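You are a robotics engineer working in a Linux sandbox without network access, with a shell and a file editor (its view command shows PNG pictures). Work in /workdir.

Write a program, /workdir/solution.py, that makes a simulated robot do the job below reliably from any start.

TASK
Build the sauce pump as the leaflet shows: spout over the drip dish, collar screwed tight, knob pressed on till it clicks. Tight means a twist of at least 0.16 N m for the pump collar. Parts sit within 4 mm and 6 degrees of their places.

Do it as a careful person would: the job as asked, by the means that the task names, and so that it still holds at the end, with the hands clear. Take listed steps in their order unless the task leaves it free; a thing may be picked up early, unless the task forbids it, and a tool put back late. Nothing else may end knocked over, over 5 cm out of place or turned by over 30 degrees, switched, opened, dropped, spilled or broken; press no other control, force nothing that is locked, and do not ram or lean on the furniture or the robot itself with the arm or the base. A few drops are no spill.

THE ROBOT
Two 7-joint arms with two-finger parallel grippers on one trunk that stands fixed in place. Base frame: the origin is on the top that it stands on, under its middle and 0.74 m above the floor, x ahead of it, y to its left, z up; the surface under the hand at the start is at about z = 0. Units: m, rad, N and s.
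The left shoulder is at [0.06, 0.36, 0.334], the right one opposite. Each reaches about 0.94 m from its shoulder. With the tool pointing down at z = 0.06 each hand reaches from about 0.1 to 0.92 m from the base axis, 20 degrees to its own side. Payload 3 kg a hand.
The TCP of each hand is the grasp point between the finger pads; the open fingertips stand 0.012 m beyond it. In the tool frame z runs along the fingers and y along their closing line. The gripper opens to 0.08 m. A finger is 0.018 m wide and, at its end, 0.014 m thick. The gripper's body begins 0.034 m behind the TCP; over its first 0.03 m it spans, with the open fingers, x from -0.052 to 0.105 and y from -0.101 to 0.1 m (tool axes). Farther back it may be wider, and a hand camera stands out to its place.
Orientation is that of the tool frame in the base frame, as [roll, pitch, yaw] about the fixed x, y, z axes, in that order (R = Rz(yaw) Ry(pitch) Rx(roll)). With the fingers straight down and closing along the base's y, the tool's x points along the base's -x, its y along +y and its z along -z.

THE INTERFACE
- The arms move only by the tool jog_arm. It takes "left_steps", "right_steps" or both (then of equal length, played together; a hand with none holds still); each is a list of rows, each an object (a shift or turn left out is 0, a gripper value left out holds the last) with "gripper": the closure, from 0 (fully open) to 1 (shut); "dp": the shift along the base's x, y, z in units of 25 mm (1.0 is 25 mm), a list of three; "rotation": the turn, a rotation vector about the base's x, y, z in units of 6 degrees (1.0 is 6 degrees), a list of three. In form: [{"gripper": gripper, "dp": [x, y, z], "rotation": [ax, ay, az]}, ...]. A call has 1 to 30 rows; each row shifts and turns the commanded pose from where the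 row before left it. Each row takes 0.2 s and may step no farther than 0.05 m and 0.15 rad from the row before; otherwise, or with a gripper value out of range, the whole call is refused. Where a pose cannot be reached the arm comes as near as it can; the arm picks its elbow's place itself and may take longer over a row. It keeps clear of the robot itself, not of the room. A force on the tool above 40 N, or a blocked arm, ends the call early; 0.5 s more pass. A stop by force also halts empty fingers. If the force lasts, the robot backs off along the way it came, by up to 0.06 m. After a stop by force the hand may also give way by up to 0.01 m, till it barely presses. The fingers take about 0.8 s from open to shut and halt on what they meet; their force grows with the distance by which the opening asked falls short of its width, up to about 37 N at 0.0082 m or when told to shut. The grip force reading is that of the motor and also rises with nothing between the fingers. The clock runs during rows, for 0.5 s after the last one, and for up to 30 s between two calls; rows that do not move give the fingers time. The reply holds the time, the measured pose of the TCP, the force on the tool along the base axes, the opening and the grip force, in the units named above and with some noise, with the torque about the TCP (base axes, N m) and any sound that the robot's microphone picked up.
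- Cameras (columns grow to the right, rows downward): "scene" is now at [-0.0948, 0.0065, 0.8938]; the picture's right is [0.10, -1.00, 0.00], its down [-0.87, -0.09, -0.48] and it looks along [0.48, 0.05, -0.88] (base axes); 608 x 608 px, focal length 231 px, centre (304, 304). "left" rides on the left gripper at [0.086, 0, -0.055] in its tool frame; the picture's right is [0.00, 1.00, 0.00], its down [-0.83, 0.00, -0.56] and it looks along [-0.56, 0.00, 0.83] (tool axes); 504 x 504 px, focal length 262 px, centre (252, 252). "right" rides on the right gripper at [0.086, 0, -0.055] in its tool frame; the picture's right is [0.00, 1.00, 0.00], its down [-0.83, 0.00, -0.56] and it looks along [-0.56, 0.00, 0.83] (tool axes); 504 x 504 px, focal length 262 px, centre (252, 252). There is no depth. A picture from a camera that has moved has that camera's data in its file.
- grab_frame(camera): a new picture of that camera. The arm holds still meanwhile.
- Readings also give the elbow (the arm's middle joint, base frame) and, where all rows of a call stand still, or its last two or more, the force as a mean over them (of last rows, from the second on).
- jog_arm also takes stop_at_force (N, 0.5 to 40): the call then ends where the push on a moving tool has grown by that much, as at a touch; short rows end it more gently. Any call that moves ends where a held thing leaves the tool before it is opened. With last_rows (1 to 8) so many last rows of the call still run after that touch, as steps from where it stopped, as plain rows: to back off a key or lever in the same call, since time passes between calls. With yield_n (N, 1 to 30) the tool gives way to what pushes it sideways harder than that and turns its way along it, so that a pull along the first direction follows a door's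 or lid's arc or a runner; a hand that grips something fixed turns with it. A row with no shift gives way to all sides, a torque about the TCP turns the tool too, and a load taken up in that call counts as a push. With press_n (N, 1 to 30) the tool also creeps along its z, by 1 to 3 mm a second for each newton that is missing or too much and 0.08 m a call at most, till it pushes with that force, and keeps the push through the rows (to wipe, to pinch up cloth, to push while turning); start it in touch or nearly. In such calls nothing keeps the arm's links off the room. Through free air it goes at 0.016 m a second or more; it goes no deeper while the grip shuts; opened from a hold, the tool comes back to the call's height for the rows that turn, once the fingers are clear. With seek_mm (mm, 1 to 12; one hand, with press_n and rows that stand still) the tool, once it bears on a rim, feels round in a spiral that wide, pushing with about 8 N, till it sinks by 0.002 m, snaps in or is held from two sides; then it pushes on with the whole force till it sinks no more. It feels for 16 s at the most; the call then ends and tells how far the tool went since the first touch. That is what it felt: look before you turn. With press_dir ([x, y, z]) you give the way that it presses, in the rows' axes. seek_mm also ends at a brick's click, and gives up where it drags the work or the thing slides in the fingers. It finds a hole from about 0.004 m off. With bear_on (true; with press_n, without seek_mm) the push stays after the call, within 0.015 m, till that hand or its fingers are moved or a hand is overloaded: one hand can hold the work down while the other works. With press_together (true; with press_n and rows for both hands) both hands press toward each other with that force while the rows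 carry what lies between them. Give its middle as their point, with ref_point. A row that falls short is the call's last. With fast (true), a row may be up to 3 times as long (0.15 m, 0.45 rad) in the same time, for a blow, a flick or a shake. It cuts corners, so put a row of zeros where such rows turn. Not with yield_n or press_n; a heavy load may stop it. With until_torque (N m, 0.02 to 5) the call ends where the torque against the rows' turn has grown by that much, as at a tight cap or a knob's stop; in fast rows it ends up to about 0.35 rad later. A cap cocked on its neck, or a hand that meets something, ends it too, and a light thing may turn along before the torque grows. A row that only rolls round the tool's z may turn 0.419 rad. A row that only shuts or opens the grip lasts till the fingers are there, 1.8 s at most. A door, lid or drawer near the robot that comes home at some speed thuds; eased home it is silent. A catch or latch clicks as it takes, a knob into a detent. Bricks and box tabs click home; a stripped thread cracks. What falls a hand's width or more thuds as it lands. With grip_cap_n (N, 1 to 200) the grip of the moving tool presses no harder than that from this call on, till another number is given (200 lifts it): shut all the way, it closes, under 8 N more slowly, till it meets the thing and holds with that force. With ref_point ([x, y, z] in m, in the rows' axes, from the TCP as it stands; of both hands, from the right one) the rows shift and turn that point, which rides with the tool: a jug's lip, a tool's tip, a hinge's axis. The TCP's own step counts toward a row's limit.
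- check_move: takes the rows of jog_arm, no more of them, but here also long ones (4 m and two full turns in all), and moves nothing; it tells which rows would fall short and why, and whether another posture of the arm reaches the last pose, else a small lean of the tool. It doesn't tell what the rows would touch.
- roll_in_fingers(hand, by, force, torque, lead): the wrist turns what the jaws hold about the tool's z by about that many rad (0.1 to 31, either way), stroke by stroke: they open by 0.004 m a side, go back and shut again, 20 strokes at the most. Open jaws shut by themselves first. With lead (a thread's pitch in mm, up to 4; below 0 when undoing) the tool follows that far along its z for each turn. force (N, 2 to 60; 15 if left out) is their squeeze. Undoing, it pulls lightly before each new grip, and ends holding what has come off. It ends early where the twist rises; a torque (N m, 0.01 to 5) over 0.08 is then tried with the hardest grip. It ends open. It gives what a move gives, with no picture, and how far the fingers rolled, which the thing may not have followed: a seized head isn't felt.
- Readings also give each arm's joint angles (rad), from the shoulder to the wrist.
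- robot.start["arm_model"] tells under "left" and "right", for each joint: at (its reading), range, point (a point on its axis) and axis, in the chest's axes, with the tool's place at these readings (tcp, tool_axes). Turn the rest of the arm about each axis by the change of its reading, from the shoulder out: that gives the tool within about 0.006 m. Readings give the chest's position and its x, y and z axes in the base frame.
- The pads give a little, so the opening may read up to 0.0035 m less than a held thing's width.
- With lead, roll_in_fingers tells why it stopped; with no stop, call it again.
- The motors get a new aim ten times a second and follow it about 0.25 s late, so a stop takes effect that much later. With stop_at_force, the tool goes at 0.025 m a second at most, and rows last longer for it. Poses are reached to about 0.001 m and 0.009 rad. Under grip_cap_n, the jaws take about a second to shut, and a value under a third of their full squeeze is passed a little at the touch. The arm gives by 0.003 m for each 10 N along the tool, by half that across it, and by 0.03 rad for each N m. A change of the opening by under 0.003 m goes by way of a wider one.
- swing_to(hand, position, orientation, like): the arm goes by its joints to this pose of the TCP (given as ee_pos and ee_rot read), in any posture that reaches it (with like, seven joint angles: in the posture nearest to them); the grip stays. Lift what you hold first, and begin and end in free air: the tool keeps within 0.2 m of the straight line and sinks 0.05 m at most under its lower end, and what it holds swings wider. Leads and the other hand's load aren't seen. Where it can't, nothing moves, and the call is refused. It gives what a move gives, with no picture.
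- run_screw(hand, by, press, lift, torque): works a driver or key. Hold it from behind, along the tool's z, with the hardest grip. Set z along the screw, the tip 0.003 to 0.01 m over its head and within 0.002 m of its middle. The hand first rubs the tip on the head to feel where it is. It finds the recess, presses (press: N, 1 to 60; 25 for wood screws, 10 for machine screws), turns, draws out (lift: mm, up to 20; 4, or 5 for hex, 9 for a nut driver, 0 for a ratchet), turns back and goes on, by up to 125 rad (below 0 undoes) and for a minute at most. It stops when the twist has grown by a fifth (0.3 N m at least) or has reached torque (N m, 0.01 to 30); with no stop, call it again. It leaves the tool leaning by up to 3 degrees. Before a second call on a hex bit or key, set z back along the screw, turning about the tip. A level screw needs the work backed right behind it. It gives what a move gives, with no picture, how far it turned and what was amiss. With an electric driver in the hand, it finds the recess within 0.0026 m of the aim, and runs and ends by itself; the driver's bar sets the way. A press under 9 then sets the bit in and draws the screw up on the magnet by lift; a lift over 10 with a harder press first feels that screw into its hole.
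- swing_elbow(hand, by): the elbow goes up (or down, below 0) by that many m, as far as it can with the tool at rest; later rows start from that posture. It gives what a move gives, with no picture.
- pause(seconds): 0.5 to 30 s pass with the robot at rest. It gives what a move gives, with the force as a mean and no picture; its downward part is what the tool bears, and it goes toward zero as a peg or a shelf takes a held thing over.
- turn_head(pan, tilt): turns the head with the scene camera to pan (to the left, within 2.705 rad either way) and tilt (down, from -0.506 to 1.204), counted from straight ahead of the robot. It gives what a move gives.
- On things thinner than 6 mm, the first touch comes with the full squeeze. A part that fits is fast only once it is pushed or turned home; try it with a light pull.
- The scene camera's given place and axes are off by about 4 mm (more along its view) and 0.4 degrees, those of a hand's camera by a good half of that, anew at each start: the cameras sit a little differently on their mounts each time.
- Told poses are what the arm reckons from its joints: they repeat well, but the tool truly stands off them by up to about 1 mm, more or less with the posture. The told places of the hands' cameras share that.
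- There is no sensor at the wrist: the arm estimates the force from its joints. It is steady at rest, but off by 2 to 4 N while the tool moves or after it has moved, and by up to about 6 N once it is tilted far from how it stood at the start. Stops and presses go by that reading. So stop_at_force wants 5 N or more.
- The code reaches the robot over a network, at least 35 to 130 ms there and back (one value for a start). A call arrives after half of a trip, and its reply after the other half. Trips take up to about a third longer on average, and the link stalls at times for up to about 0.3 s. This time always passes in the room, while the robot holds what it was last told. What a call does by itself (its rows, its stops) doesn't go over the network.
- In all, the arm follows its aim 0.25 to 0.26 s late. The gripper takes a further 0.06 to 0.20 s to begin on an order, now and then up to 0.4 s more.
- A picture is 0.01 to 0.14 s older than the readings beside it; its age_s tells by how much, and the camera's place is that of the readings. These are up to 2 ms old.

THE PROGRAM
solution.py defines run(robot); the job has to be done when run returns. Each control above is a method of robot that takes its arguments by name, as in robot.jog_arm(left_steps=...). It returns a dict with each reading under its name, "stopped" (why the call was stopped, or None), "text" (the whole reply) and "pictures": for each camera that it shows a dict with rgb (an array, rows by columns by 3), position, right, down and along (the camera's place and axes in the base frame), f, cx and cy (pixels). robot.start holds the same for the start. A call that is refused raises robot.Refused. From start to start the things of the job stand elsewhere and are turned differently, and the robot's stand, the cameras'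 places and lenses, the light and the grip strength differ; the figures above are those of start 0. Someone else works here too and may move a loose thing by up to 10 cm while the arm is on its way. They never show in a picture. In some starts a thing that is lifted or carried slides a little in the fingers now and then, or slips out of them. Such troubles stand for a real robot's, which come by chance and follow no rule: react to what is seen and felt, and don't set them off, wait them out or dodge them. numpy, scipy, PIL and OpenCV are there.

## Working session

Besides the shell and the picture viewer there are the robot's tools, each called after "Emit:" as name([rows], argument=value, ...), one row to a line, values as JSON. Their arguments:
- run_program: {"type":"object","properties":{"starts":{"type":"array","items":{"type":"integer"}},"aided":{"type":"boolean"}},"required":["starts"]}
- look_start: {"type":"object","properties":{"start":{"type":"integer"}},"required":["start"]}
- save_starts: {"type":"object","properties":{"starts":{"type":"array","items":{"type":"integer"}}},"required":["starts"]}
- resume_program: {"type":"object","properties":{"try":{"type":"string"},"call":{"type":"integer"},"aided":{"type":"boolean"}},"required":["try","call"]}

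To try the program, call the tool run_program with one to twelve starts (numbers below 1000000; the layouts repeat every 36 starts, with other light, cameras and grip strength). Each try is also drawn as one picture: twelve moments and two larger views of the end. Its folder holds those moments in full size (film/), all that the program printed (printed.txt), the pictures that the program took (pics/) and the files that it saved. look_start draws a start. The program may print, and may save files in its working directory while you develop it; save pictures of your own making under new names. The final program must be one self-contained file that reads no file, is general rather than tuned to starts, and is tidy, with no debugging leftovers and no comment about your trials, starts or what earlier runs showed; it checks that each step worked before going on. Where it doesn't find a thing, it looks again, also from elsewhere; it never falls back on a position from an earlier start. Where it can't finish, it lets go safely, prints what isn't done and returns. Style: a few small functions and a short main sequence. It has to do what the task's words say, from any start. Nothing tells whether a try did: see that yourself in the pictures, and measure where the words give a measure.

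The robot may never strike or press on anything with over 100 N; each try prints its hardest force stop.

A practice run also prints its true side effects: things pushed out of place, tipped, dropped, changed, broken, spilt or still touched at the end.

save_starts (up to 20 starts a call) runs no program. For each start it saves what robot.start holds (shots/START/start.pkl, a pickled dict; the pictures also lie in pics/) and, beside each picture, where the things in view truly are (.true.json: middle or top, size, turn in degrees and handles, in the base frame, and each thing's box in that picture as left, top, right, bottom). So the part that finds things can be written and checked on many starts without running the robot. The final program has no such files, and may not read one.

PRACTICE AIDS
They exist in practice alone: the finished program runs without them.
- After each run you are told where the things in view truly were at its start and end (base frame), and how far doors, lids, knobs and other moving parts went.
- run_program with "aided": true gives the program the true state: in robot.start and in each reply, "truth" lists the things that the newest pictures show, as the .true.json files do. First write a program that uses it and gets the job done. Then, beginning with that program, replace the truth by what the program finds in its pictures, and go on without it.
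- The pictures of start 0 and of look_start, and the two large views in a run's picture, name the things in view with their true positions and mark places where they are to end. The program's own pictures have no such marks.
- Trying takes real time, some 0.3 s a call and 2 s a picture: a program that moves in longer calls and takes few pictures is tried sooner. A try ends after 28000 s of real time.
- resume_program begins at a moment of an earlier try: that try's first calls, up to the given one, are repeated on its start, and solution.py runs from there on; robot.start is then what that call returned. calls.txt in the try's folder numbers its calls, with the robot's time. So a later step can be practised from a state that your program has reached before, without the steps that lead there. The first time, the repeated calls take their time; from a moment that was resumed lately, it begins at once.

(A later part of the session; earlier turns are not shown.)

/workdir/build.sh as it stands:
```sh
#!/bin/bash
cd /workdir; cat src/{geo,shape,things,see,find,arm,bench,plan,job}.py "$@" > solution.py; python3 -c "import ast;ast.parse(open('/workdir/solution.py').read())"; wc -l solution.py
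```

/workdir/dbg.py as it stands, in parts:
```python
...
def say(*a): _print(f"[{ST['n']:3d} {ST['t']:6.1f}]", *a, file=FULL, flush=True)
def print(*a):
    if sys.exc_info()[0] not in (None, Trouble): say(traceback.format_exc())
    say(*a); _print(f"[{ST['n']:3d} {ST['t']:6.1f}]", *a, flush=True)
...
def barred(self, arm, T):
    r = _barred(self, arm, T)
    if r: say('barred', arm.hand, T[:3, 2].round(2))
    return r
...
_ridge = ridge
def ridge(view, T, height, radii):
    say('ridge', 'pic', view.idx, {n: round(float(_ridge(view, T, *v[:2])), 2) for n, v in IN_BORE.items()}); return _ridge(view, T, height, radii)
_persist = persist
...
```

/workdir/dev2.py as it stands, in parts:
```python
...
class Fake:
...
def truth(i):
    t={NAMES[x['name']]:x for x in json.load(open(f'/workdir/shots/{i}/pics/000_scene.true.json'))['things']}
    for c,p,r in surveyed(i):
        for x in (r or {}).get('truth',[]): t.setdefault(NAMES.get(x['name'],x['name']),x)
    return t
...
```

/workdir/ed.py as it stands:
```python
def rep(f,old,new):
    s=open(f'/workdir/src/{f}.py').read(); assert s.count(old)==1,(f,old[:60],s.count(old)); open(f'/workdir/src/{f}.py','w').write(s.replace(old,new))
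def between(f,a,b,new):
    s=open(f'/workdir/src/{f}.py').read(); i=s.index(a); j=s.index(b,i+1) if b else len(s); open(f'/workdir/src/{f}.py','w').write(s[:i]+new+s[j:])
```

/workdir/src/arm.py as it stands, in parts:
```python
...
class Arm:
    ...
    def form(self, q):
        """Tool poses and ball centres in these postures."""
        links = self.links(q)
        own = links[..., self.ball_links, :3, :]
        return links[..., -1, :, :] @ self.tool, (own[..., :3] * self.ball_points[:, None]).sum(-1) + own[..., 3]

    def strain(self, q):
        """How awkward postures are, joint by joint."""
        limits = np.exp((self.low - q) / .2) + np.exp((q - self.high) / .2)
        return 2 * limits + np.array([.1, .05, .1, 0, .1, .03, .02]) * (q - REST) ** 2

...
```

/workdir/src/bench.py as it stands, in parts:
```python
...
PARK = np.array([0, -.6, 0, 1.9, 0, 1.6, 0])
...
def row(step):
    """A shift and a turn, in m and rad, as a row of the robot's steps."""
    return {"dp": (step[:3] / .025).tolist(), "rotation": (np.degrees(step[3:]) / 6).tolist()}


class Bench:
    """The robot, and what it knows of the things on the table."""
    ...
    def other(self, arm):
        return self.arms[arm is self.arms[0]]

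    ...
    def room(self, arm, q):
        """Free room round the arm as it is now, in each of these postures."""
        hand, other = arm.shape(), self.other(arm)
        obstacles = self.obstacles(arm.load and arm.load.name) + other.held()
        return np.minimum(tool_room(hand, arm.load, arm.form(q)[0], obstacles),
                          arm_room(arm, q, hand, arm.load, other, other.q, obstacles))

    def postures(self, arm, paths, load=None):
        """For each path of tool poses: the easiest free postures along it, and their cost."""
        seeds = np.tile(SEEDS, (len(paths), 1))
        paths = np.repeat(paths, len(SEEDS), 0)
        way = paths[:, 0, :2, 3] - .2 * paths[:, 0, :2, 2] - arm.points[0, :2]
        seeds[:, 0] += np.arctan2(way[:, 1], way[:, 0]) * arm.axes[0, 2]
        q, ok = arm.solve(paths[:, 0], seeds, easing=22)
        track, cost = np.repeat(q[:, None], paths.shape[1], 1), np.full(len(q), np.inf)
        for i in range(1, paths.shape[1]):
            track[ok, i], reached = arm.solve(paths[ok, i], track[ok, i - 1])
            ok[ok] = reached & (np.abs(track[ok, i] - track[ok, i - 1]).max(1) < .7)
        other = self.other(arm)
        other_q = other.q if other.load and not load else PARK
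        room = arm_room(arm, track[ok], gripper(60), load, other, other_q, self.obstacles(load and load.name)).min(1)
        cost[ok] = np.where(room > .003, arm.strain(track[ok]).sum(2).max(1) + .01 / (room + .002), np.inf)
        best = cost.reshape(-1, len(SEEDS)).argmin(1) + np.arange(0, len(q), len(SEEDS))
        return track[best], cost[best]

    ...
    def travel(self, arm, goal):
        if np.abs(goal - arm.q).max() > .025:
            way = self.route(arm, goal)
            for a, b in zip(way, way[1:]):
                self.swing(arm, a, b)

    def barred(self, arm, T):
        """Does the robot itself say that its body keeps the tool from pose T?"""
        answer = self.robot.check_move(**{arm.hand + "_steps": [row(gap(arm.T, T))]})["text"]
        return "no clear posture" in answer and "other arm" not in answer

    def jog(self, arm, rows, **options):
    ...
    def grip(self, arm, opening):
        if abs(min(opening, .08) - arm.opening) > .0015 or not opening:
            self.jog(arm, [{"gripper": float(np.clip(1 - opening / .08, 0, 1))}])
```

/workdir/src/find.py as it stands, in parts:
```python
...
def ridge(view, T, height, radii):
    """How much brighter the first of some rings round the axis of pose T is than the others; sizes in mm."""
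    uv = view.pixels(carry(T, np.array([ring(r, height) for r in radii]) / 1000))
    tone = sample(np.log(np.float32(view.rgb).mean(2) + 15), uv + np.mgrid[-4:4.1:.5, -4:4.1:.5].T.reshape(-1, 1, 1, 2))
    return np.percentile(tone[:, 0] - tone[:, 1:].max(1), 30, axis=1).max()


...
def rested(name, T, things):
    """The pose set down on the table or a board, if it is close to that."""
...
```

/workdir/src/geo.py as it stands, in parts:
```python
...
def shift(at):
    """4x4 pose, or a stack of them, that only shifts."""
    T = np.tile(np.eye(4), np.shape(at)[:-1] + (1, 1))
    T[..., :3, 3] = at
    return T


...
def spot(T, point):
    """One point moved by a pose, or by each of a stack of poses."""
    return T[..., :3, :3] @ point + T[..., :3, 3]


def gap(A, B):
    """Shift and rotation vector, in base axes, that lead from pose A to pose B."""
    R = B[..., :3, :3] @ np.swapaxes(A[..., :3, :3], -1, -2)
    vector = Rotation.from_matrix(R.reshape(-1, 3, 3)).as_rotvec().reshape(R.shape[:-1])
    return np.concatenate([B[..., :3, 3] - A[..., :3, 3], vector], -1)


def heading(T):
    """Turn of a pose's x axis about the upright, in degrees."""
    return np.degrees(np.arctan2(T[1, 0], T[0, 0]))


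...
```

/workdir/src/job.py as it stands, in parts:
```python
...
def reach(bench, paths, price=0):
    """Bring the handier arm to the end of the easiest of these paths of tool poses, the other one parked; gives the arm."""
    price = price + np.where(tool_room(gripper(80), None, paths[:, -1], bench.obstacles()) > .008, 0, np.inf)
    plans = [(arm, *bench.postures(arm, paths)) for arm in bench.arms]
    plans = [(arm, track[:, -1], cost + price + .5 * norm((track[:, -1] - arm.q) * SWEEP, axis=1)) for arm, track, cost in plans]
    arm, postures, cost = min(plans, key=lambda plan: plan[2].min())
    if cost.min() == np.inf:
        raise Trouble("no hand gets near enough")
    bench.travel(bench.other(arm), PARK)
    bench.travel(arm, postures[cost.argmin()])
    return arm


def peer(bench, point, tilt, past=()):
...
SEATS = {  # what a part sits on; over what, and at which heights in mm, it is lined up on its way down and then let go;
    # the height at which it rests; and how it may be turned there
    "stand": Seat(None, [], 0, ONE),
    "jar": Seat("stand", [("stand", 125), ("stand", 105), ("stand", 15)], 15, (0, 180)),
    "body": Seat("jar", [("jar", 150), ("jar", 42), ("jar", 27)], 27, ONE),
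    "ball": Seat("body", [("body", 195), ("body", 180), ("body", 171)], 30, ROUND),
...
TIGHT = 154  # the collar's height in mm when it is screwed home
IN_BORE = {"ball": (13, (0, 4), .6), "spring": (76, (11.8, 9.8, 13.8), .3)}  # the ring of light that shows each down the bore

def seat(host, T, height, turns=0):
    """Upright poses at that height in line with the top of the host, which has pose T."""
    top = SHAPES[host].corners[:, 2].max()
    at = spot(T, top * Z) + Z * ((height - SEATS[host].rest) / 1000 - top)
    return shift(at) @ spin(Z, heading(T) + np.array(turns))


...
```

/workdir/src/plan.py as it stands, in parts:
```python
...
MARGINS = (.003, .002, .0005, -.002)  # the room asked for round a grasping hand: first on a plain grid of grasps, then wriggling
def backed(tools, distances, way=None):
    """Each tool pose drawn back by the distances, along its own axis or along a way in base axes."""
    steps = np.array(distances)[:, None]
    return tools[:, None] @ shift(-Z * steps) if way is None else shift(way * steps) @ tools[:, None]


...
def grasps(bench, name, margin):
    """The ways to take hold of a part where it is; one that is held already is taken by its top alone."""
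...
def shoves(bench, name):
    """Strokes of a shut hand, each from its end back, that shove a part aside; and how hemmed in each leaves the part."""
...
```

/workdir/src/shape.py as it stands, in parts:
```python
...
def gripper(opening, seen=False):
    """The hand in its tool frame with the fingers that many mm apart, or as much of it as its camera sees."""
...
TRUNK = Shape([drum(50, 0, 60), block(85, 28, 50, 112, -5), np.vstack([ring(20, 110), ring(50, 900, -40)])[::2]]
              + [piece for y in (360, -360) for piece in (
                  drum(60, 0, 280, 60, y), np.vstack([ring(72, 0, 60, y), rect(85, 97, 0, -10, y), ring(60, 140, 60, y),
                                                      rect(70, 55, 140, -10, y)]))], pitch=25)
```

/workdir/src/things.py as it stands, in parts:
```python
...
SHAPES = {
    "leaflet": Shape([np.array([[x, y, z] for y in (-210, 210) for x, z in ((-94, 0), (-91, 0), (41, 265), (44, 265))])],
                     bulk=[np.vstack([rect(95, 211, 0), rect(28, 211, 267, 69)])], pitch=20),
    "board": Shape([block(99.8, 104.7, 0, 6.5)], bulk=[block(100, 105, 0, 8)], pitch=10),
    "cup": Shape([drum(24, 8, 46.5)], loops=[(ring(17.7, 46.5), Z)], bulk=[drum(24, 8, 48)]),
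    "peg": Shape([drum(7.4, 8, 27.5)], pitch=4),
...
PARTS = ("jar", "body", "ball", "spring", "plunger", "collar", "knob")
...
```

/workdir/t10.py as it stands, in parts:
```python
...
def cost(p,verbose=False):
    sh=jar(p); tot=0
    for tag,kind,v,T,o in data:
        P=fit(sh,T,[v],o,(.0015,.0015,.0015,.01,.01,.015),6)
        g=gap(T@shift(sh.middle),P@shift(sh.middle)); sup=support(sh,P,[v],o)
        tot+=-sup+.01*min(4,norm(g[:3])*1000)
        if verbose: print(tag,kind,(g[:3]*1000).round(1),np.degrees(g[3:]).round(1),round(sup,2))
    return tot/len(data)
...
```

```bash
cd /workdir && cat exp.py | head -40; cat t40.py; cat dev2.py; cat rl.py | head -40
```

```text
def run(robot):
    b = Bench(robot); raise_hands(b); b.things['unseen'] = np.eye(4); park(b); out = []
    for hand, T, q in pickle.load(open('/workdir/probe.pkl', 'rb')):
        arm = b.arms[hand]
        out.append(robot.check_move(**{arm.hand + '_steps': [row(gap(arm.T, T))]})['text'])
    pickle.dump(out, open('probe_out.pkl', 'wb'))
exec(open('dev2.py').read())
b=Bench(Fake(0)); out=[]
for a in b.arms: a.q=PARK; a.told=a.form(PARK)[0]
rng=np.random.default_rng(1)
for hand,c,rr,n in((0,(.06,-.36),(.09,.26),200),(1,(.06,-.36),(.1,.36),200),(0,(0,0),(.06,.24),160)):
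    arm=b.arms[hand]; got=0
    while got<n:
        m=200; ang=rng.uniform(-1.8,1.8,m); r=rng.uniform(*rr,m)
        at=np.c_[c[0]+r*np.cos(ang),c[1]+r*np.sin(ang),rng.uniform(.015,.14,m)]
        T=shift(at)@spin(Z,rng.uniform(0,360,m))@spin(Y,rng.uniform(0,50,m))@spin(Z,rng.uniform(0,360,m))@DOWN
        T=T[gripper(60).lowest(T)>0]
        tr,cost=b.postures(arm,T[:,None])
        for t,q,cc in zip(T,tr[:,0],cost):
            if cc<9 and got<n: out.append((hand,t,q)); got+=1
pickle.dump(out,open('probe.pkl','wb')); print(len(out))
import pickle,json,glob,time,sys,os
for f in os.environ.get('SRC','geo shape things see find arm bench plan job').split(): exec(compile(open(f'/workdir/src/{f}.py').read(),f+'.py','exec'))
np.set_printoptions(precision=4,suppress=True,linewidth=160)
class Fake:
    class Refused(Exception): pass
    def __init__(s,i): s.start=pickle.load(open(f'/workdir/shots/{i}/start.pkl','rb'))
class Cam:
    def __init__(s,hand): s.hand=hand; s.mount=np.eye(4); s.opening=.08
NAMES={'pump stand':'stand','sauce jar':'jar','pump body':'body','valve ball':'ball','pump spring':'spring','pump plunger':'plunger','pump collar':'collar','pump knob':'knob','pump leaflet':'leaflet','pump parts board':'parts board','pump jar board':'jar board','press base':'press'}
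def surveyed(i): return pickle.load(open(glob.glob(f'/workdir/runs/00[6-9]_start{i}/survey.pkl')[0],'rb'))
def truth(i):
    t={NAMES[x['name']]:x for x in json.load(open(f'/workdir/shots/{i}/pics/000_scene.true.json'))['things']}
    for c,p,r in surveyed(i):
        for x in (r or {}).get('truth',[]): t.setdefault(NAMES.get(x['name'],x['name']),x)
    return t
def sviews(i,cams=None):
    cams=cams or {h:Cam(h) for h in('left','right')}
    return [View(p,cams[c]) for c,p,r in surveyed(i)[1:9]],cams
def draw(v,items,s=3,box=None,col=(255,0,255)):
    im=cv2.resize(v.rgb[...,::-1].astype(np.uint8),None,fx=s,fy=s,interpolation=cv2.INTER_CUBIC)
    for sh,T in items:
        p,n,l,_=v.outline(sh,T,[o for o in items if o[0] is not sh],np.zeros(1))
        for (x,y),(a,b) in zip(v.pixels(p)*s-.5,n):
            cv2.line(im,(int((x-2*b)*16),int((y+2*a)*16)),(int((x+2*b)*16),int((y-2*a)*16)),col,1,cv2.LINE_AA,4)
    if box is not None:
        c,w=box; c=v.pixels(np.array(c)[None])[0]*s
        im=cv2.getRectSubPix(im,(w,w),tuple(map(float,c)))
    return im[::-1,::-1].copy()
def grid(I,n,path='/workdir/v/a.png'):
    I=list(I)
    while len(I)%n: I.append(I[0]*0)
    cv2.imwrite(path,np.vstack([np.hstack(I[k:k+n]) for k in range(0,len(I),n)]))
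import os; os.environ['OMP_NUM_THREADS']=os.environ['OPENBLAS_NUM_THREADS']='1'
exec(open('/workdir/dev2.py').read())
_L={}
def runlog(r,s):
    if (r,s) not in _L: _L[r,s]=pickle.load(open(glob.glob(f'/workdir/runs/*{r}_start{s}/log.pkl')[0],'rb'))
    return _L[r,s]
def pview(pic,mount=np.eye(4),screens=()):
    c=Cam(pic['hand']); c.mount=mount; c.opening=pic['opening']
    v=View(dict(pic,rgb=cv2.imdecode(pic['png'],1)),c); v.screens+= [(SHAPES[n],T) for n,T in screens]; v.truth=pic['truth']; return v
def entry(r,s,k):
    LOG,pics,_=runlog(r,s); e=LOG[k]; return e,[pview(pics[i],m,sc) for i,m,sc in e['views']]
if __name__=='__main__' and sys.argv[0].endswith('rl.py'):
    I=[]
    for a in sys.argv[1:]:
        r,s,ks=a.split(':')
        for k in ks.split(','):
            raw=k.endswith('r'); st=k.endswith('s'); k=int(k.rstrip('rs')); e,V=entry(r,s,k); v=V[-1]; sh=SHAPES[e['name']]
            if st: v=v.stencil(LOOKS[e['name']][0])
            im=draw(v,[] if raw else [(sh,e['P'])],float(os.environ.get('S',1.6)),(spot(e['P'],sh.middle),420)).astype(np.uint8)
            cv2.putText(im,f'{s}#{k}',(5,20),0,.6,(0,255,255),2); I.append(im)
    grid(I,min(len(I),int(os.environ.get('N',3))))
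```

```bash
cd /workdir && cp -r src src_before_fix && python3 - <<'EOF'
exec(open('ed.py').read())
rep('find','''def ridge(view, T, height, radii):
    """How much brighter the first of some rings round the axis of pose T is than the others; sizes in mm."""''','''def ridge(view, T, height, radii, share):
    """How much brighter, over that share of its length, the first of some rings round pose T is than the others."""''')
rep('find','tone[:, 1:].max(1), 30, axis=1)','tone[:, 1:].max(1), 100 - 100 * share, axis=1)')
rep('job','''IN_BORE = {"ball": (13, (0, 4), .6), "spring": (76, (11.8, 9.8, 13.8), .3)}  # the ring of light that shows each down the bore''',
'''IN_BORE = {  # the ring of light that shows a part down the bore: height and radii in mm, lit share, least brightness
    "ball": (13, (0, 4), .7, .6), "spring": (76, (11.8, 9.8, 13.8), .35, .35)}''')
rep('bench','''        cost[ok] = np.where(room > .003, arm.strain(track[ok]).sum(2).max(1) + .01 / (room + .002), np.inf)
''','''        crowding = 100 * np.maximum(.03 - gripper(60).room(paths[ok], TRUNK, np.eye(4)).min(1), 0)
        cost[ok] = np.where(room > .003, arm.strain(track[ok]).sum(2).max(1) + .01 / (room + .002) + crowding, np.inf)
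''')
rep('bench','''        """Does the robot itself say that its body keeps the tool from pose T?"""
        answer = self.robot.check_move(**{arm.hand + "_steps": [row(gap(arm.T, T))]})["text"]
        return "no clear posture" in answer and "other arm" not in answer
''','''        """Does the robot itself say that its body keeps the tool from pose T, or from the way in to it?"""
        for goal in (T, T @ shift(-.07 * Z)):
            answer = self.robot.check_move(**{arm.hand + "_steps": [row(gap(arm.T, goal))]})["text"]
            if "no clear posture" in answer and "other arm" not in answer:
                return True
        return False
''')
rep('job','''            bench.travel(bench.other(arm), PARK)
        bench.grip(arm, grasp.opening / 1000)
''','''            bench.travel(bench.other(arm), PARK)
            if bench.barred(arm, grasp.tool):
                continue
        bench.grip(arm, grasp.opening / 1000)
''')
s=open('dbg.py').read()
s=s.replace('''def ridge(view, T, height, radii):
    say('ridge', 'pic', view.idx, {n: round(float(_ridge(view, T, *v[:2])), 2) for n, v in IN_BORE.items()}); return _ridge(view, T, height, radii)''','''def ridge(view, T, *a):
    say('ridge', 'pic', view.idx, {n: round(float(_ridge(view, T, *v[:3])), 2) for n, v in IN_BORE.items()}); return _ridge(view, T, *a)''')
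open('dbg.py','w').write(s)
EOF
./build.sh dbg.py; (python3 ev2.py 32 17 20 29 11 19 > /tmp/e1.txt 2>&1 & python3 ev2.py 33 34 35 21 28 10 > /tmp/e2.txt 2>&1; wait); cat /tmp/e1.txt /tmp/e2.txt; nproc
```

```text
1618 solution.py
32 15s ja:l21 c1.0>15+0.9 s4 | bo:r0 c0.5>0+0.6 s4 | ba:r0 c0.8>0+0.6 s4 | sp:l27 c2.7>-60+0.6 s5 | pl:l24 c0.9 PASS z40 th120 lean0 r0 c0.5>0+0.6 s7 | co:l15 c0.7>-15+0.8 s4 | kn:l2 c0.6>0+0.9 s2
17 17s ja:r0 c0.6>0+0.5 s3 | bo:r28 c1.5 PASS z84 th105 lean0 l15 c0.8>15+0.7 s9 | ba:l15 c1.0>15+0.6 s3 | sp:l14 c0.7>15+0.6 s2 | pl:l15 c0.6>15+0.6 s4 | co:l16 c0.7>-15+0.9 s2 | kn:l30 c0.9>-30+0.7 s4
20 13s ja:r15 c0.7>-15+0.6 s5 | bo:r1 c0.6>0+0.7 s3 | ba:r0 c1.0>0+0.6 s4 | sp:r19 c1.4 PASS z26 th75 lean0 l15 c0.6>-15+0.9 s7 | pl:l30 c0.9>-30+0.7 s4 | co:r15 c0.7>15+0.5 s3 | kn:l15 c0.7>15+0.5 s3
29 25s ja:r30 c1.6>-30+0.5 s3 | bo:r3 c1.0 PASS z75 th90 lean0 l15 c0.6>15+1.0 s8 | ba:r7j c1.4>7+0.5 s5 | sp:l17 c0.7>15+0.9 s11 12s | pl:l30 c1.0>-30+0.8 s3 | co:l30 c1.5>-30+0.8 s3 | kn:l18 c0.8>15+0.7 s2
11 15s ja:l29 c1.5>30+0.3 s3 | bo:r17 c0.9 PASS z84 th105 lean0 l15 c0.6>15+0.5 s9 | ba:r0 c0.8>0+0.3 s4 | sp:l17 c0.7>-15+0.7 s4 | pl:l30 c0.9>-30+0.5 s3 | co:r1 c0.6>0+0.3 s5 | kn:r1 c0.6>0+0.3 s4
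19 17s ja:l15 c0.7>15+0.6 s3 | bo:l36 c1.2 PASS z84 th120 lean0 r0 c0.5>0+0.3 s7 | ba:l15 c1.0>15+0.5 s4 | sp:l13 c0.6>15+0.5 s2 | pl:l14 c0.6>-15+0.8 s2 | co:l45 c2.0>45+0.2 s4 | kn:r1 c0.6>0+0.3 s5
MB 320
33 14s ja:r0 c0.6>0+0.5 s3 | bo:r21 c1.2 PASS z85 th105 lean0 l0 c0.5>0+0.5 s7 | ba:l15 c1.0>15+0.3 s2 | sp:l9 c0.6>15+0.3 s2 | pl:l30 c0.9>-30+0.4 s3 | co:l1 c0.6>0+0.5 s2 | kn:l15 c0.7>-15+0.4 s2
34 13s ja:r0 c0.6>0+0.5 s5 | bo:r5 c1.0 PASS z75 th90 lean0 l15 c0.7>15+0.8 s8 | ba:l15 c1.0>15+0.3 s2 | sp:l15 c0.7>-15+0.5 s3 | pl:r0 c0.5>0+0.3 s4 | co:l14 c0.7>-15+0.5 s4 | kn:r13 c1.8>-45+0.4 s6
35 18s ja:r15 c0.7>-15+0.9 s2 | bo:r3 c1.6 PASS z60 th90 lean0 l15 c0.6>-15+1.0 s10 | ba: TROUBLE NOGRASP | sp:l30 c0.9>-30+0.6 s4 | pl:l15 c0.6>15+0.5 s4 | co:l30 c1.5>-30+0.5 s6 | kn:l15 c0.7>-15+0.7 s4
21 9s ja:r12 c0.8>-15+0.5 s3 | bo:r25 c1.0 PASS z84 th105 lean0 l0 c0.5>0+0.4 s6 | ba:l45 c2.4>45+0.3 s3 | sp:r33 c1.9>-60+0.5 s5 | pl:l0 c0.5>0+0.4 s4 | co:l1 c0.6>0+0.4 s2 | kn:r15 c0.7>15+0.3 s5
28 29s ja:r15 c0.7>15+0.9 s3 | bo:r22 c1.0 PASS z84 th105 lean0 l0 c0.5>0+0.6 s6 | ba:l5j c0.9>-5+0.7 s5 | sp: TROUBLE NOGRASP | pl:l0 c0.5>0+0.6 s3 | co:l1 c0.6>0+0.6 s2 | kn:l16 c0.7>-15+0.6 s3
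10 15s ja:r28 c1.7>30+0.6 s5 | bo:r15 c0.6>15+0.7 s5 | ba:l15 c1.0>15+0.7 s4 | sp:l1 c0.8 PASS z12 th90 lean0 r15 c0.6>15+0.6 s8 | pl:l15 c0.6>15+0.7 s4 | co:l15 c0.7>15+0.7 s2 | kn:r20 c1.9>-45+0.6 s4
MB 293
2
```

```bash
cd /workdir; python3 - <<'EOF'
exec(open('dev2.py').read())
for i in (35,28):
    W,M=pickle.load(open(f'fits/{i}.pkl','rb')); t=truth(i)
    print(i)
    for n,T in W.items(): print('  ',n,spot(T,SHAPES[n].middle).round(3),round(heading(T)),round(float(np.degrees(np.arccos(np.clip(T[2,2],-1,1))))), t.get(n,{}).get('centre'))
EOF
ls shots/35/pics; (ONLY=ball python3 ev2.py 35 35 35 > /tmp/e1.txt 2>&1 & ONLY=spring python3 ev2.py 28 28 28 > /tmp/e2.txt 2>&1; wait); cat /tmp/e1.txt /tmp/e2.txt
```

```text
35
   leaflet [ 0.533 -0.132  0.133] 0 0 [0.533, -0.131, 0.133]
   board [ 0.282 -0.27   0.004] 0 0 None
   second board [0.283 0.19  0.004] 180 0 None
   press [ 0.381 -0.591  0.051] 180 0 [0.382, -0.59, 0.051]
   stand [ 0.243 -0.008  0.05 ] -4 0 [0.243, -0.008, 0.05]
   jar [0.273 0.277 0.066] 127 0 [0.272, 0.277, 0.066]
   body [0.201 0.119 0.036] 4 87 [0.201, 0.119, 0.035]
   cup [0.283 0.14  0.028] 2 0 None
   knob [ 0.32  -0.432  0.015] 6 0 [0.321, -0.432, 0.015]
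   collar [ 0.081 -0.222  0.009] 3 0 [0.081, -0.223, 0.009]
   plunger [ 0.207 -0.12   0.052] -2 0 [0.207, -0.12, 0.052]
   spring [ 0.232 -0.353  0.046] 1 1 [0.233, -0.354, 0.046]
   ball [ 0.159 -0.385  0.008] -1 0 [0.16, -0.388, 0.008]
   peg [ 0.232 -0.269  0.018] 9 0 None
28
   leaflet [ 0.61  -0.048  0.133] -1 0 [0.607, -0.048, 0.133]
   board [ 0.333 -0.27   0.004] 0 0 None
   second board [0.333 0.19  0.004] 0 0 None
   press [ 0.433 -0.591  0.051] 180 0 [0.432, -0.59, 0.051]
   stand [ 0.26  -0.047  0.05 ] 6 0 [0.26, -0.048, 0.05]
   jar [0.327 0.284 0.066] 51 0 [0.326, 0.283, 0.066]
   body [0.39  0.133 0.033] 161 83 [0.388, 0.134, 0.033]
   cup [0.333 0.14  0.028] 5 0 None
   knob [ 0.383 -0.414  0.015] -5 1 [0.382, -0.413, 0.015]
   collar [ 0.468 -0.296  0.009] 6 1 [0.467, -0.296, 0.009]
   plunger [ 0.337 -0.242  0.06 ] 0 0 [0.336, -0.242, 0.06]
   spring [ 0.244 -0.43   0.013] 2 90 [0.243, -0.428, 0.012]
   ball [ 0.254 -0.155  0.008] 3 0 [0.252, -0.152, 0.008]
   peg [ 0.283 -0.27   0.018] -2 0 None
000_left.json
000_left.png
000_left.true.json
000_right.json
000_right.png
000_right.true.json
000_scene.json
000_scene.png
000_scene.true.json
35 7s ba: TROUBLE NOGRASP
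35 6s ba: TROUBLE NOGRASP
35 7s ba: TROUBLE NOGRASP
MB 110
28 23s sp: TROUBLE NOGRASP
28 19s sp: TROUBLE NOGRASP
28 19s sp: TROUBLE NOGRASP
MB 105
```

```bash
cd /workdir && W=200 ./lg 037 136 0 9999 'Mishap|refus|barred|choose|=====' | head -40; mv src src_new; cp -r src_before_fix src; (ONLY=ball python3 ev2.py 35 > /tmp/e1.txt 2>&1 & ONLY=spring python3 ev2.py 28 > /tmp/e2.txt 2>&1; wait); cat /tmp/e1.txt /tmp/e2.txt; rm -r src; mv src_new src
```

```text
[1 1.8] ===== install jar
[23 33.8] choose jar 0.003 0.8s ('right', 'axis', array([-0.16, -0.2 , -0.97]), 'open', 76, 'final', 0.66)
[46 110.2] ===== install body
[46 110.2] choose body 0.003 0.6s ('right', 'axis', array([-0.12, -0.35, -0.93]), 'open', 51, 'PASS', 0.97)
[60 135.9] choose body 0.003 0.2s ('left', 'axis', array([-0.01, 0.03, -1.]), 'open', 53, 'final', 0.59)
[82 180.6] ===== install ball
[82 180.6] choose ball 0.003 0.8s ('left', 'axis', array([-0.03, 0.26, -0.97]), 'open', 34, 'final', 1.31)
[107 219.2] ===== install spring
[107 219.2] choose spring 0.003 0.7s ('left', 'axis', array([-0.25, -0.18, -0.95]), 'open', 44, 'PASS', 1.62)
[120 249.0] choose spring 0.003 1.1s ('right', 'axis', array([-0.1 , -0.17, -0.98]), 'open', 44, 'final', 0.66)
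[147 299.6] ===== install plunger
[147 299.6] choose plunger 0.003 2.3s ('left', 'axis', array([-0., -0., -1.]), 'open', 30, 'final', 0.54)
[173 346.9] ===== install collar
[173 346.9] choose collar 0.003 0.9s ('left', 'axis', array([0.01, -0.01, -1.]), 'open', 64, 'final', 0.58)
[197 392.8] ===== tighten collar
[215 535.8] ===== install knob
[215 535.8] choose knob 0.003 0.6s ('left', 'axis', array([0.08, -0.29, -0.95]), 'open', 56, 'final', 0.69)
35 6s ba: TROUBLE NOGRASP
MB 110
28 22s sp: TROUBLE NOGRASP
MB 105
```

Emit:
look_start(start=35)

```text
t: 0.0
left_ee_pos: [0.567, 0.0202, 0.3238]
left_ee_rot: [3.141, 0.002, -3.142]
left_ft_force: [0.0, 0.0, 0.0]
left_ft_torque: [0.0, 0.0, 0.0]
left_grip_width: 0.0801
left_grasp_force: 0.1
left_joint angles: [0.532, 0.194, 0.063, 1.84, -0.014, 1.107, 0.6]
left_elbow: [0.1792, 0.284, 0.628]
right_ee_pos: [0.4018, -0.3888, 0.3035]
right_ee_rot: [3.138, 0.0, 3.137]
right_ft_force: [0.0, 0.0, 0.0]
right_ft_torque: [0.0, 0.0, 0.0]
right_grip_width: 0.0801
right_grasp_force: 0.0
right_joint angles: [-0.117, -0.62, 0.03, 2.735, 0.024, 1.025, -0.099]
right_elbow: [-0.0549, -0.3441, 0.6388]
chest position: [-0.0, 0.0001, 0.334]
chest axes: [[1.0, 0.0004, 0.0], [-0.0004, 1.0, 0.0], [0.0, 0.0, 1.0]]
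head pan, tilt: [-0.035, 1.211]
pictures: runs/039_start35/pics/000_scene.png, runs/039_start35/pics/000_right.png, runs/039_start35/pics/000_left.png
```

View /workdir/runs/039_start35/pics/000_scene.png

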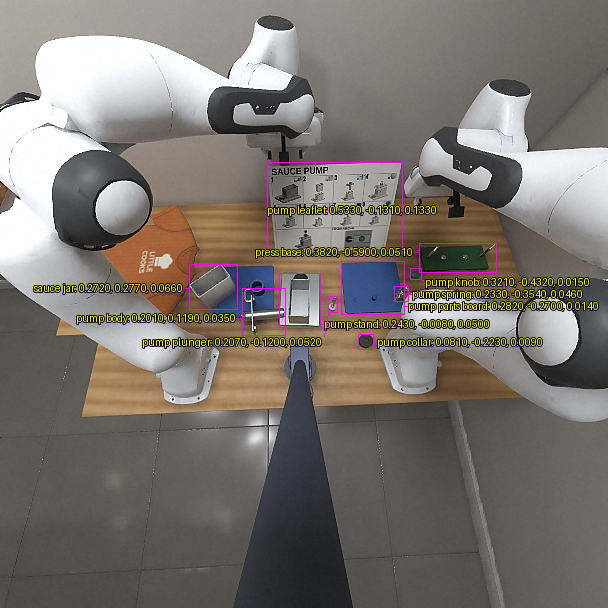

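```bash
cd /workdir && cat > t43.py <<'EOF'
import os; os.environ['OMP_NUM_THREADS']=os.environ['OPENBLAS_NUM_THREADS']='1'
exec(open('dev2.py').read())
Bench.barred=lambda *a: False
def world(i,upto):
    b=Bench(Fake(i)); W,M=pickle.load(open(f'fits/{i}.pkl','rb'))
    for a in b.arms: a.q=PARK; a.told=a.form(PARK)[0]
    b.things.update({n:rested(n,T,W) for n,T in W.items()})
    for n in PARTS[:PARTS.index(upto)]: b.things[n]=seat(SEATS[n].host,b.things[SEATS[n].host],SEATS[n].rest)
    return b
if 't43' in sys.argv[0]:
  for i,n in ((28,'spring'),(35,'ball')):
    b=world(i,n); print(i,n,b.things[n].round(2))
    for m in MARGINS:
        found=list(grasps(b,n,m)); tools=np.array([g.tool for g in found]).reshape(-1,4,4)
        print(m,len(found),sum(g.grip.final for g in found))
        if found:
            paths = np.concatenate([backed(tools, [0, .035, .07]), backed(tools, [.03, .06], Z)], 1)
            for arm in b.arms:
                tr,c=b.postures(arm,paths); print('  ',arm.hand,(c<np.inf).sum(),[(g.grip.final,g.tool[:3,2].round(2),g.tool[:3,0].round(2),round(float(x),1)) for g,x in zip(found,c) if x<np.inf][:4])
    p,pr=shoves(b,n); print('shoves',len(p),pr[:3])
    if len(p):
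        for arm in b.arms: tr,c=b.postures(arm,p); print('  ',arm.hand,(c<np.inf).sum(),c.min())
EOF
python3 t43.py; W=200 ./lg 037 136 107 125 | head -30
```

```text
28 spring [[ 1.   -0.01  0.03  0.24]
 [ 0.03 -0.   -1.   -0.39]
 [ 0.01  1.   -0.    0.01]
 [ 0.    0.    0.    1.  ]]
0.003 28 4
   left 0 []
   right 0 []
0.002 58 19
   left 0 []
   right 0 []
0.0005 54 18
   left 0 []
   right 0 []
-0.002 59 19
   left 0 []
   right 0 []
shoves 150 [-29.5498 -29.5474 -29.5464]
   left 0 inf
   right 14 1.1744685125945606
35 ball [[ 1.    0.03  0.    0.16]
 [-0.03  1.    0.   -0.39]
 [ 0.    0.    1.   -0.  ]
 [ 0.    0.    0.    1.  ]]
0.003 55 55
   left 0 []
   right 0 []
0.002 10 10
   left 0 []
   right 0 []
0.0005 8 8
   left 0 []
   right 0 []
-0.002 16 16
   left 0 []
   right 0 []
shoves 0 []
[107 219.2] ridge pic 31 {ball 1.85, 'spring': -0.06}
[107 219.2] ===== install spring
[107 219.2] choose spring 0.003 0.7s ('left', 'axis', array([-0.25, -0.18, -0.95]), 'open', 44, 'PASS', 1.62)
[108 221.4] L jog 1  0.450 -> [285.7 -62.7 211.9] w44.2 F [-2.9 1.2 1.5] 
[109 226.4] L swing_to -> [347.2 -405.9 360.4] w44.2 F [0.1 -0.7 1.5] 
[110 228.4] L swing_to -> [261.1 -389.1 90.6] w44.2 F [0.1 -0.4 2.1] 
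[111 228.4] #28 sight spring moved [2.7 -6. -1.] [-3.4 -0.2 1.4] sup 0.20 rat 0.16 | err [2.6 -5.7 2.9] tilt 91.5/90 yaw 2/-178.0
[112 230.6] L jog 1 [-2.8 -5.5 -15.3] {saf 15} -> [258.4 -393.9 75.8] w44.2 F [-0.5 0.3 2.1] 
[113 234.2] L jog 3 [-13.2 -13.4 -52.] {saf 10} -> [245.6 -408.1 24.9] w44.2 F [0.7 -0.3 2.2] 
[114 235.9] L jog 1  1.0 -> [245.6 -408. 24.7] w24.1 F [0. 0.2 2.1] 
[115 235.9] #29 s_load spring moved [-1.9 7.1 -4.] [-0.8 -0. -0.7] sup 0.18 | err [1.9 0.6 1.] tilt 90.6/90 yaw 2/-177.0
[116 239.8] L jog 4 [0. 0. 60.] {saf 25} -> [246.2 -407.5 84.7] w24.1 F [-1.9 0.1 1.5] 
[117 239.8] #30 s_load spring moved [-0.6 -0.2 -0.6] [0.4 0. -0.4] sup 0.05 | err [1.5 0.6 -0.6] tilt 91.0/90 yaw 1/-177.0
[118 245.0] L swing_to -> [455.8 -117.3 324.5] w24.3 F [-0.9 -0.5 1.1] 
[119 249.0] L swing_to -> [405.2 12. 363.4] w24.3 F [-1.5 -1.3 1.8] 
[120 249.0] #31 s_load spring moved [-0.5 -1.1 0.5] [3.5 -0.5 0.] sup 0.08 | err [0.8 0.2 1.1] tilt 3.8/3 yaw -15/128.0
[120 249.0] choose spring 0.003 1.1s ('right', 'axis', array([-0.1 , -0.17, -0.98]), 'open', 44, 'final', 0.66)
[121 253.8] R swing_to -> [407.8 8.2 482.3] w44.5 F [1.2 -0.7 -1.8] 
[122 253.8] #32 sight spring moved [-2.6 -1.4 0.2] [-0.9 2. 0.1] sup 0.12 rat 0.10 | err [-1.7 -1.2 1.3] tilt 3.1/3 yaw -15/128.0
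[123 256.6] R jog 1 [-1.9 -1.2 -16.] {saf 15} -> [405.3 8.5 466.3] w44.5 F [0.3 -0.7 -1.] 
[124 259.4] R jog 3 [-6. -11.6 -53.1] {saf 10} -> [400.1 -3.7 413.1] w44.5 F [1.5 0.4 0.4] 
[125 260.6] R jog 1  1.0 -> [399.8 -3.6 412.6] w25.2 F [0.5 0.8 -0.2] 
```

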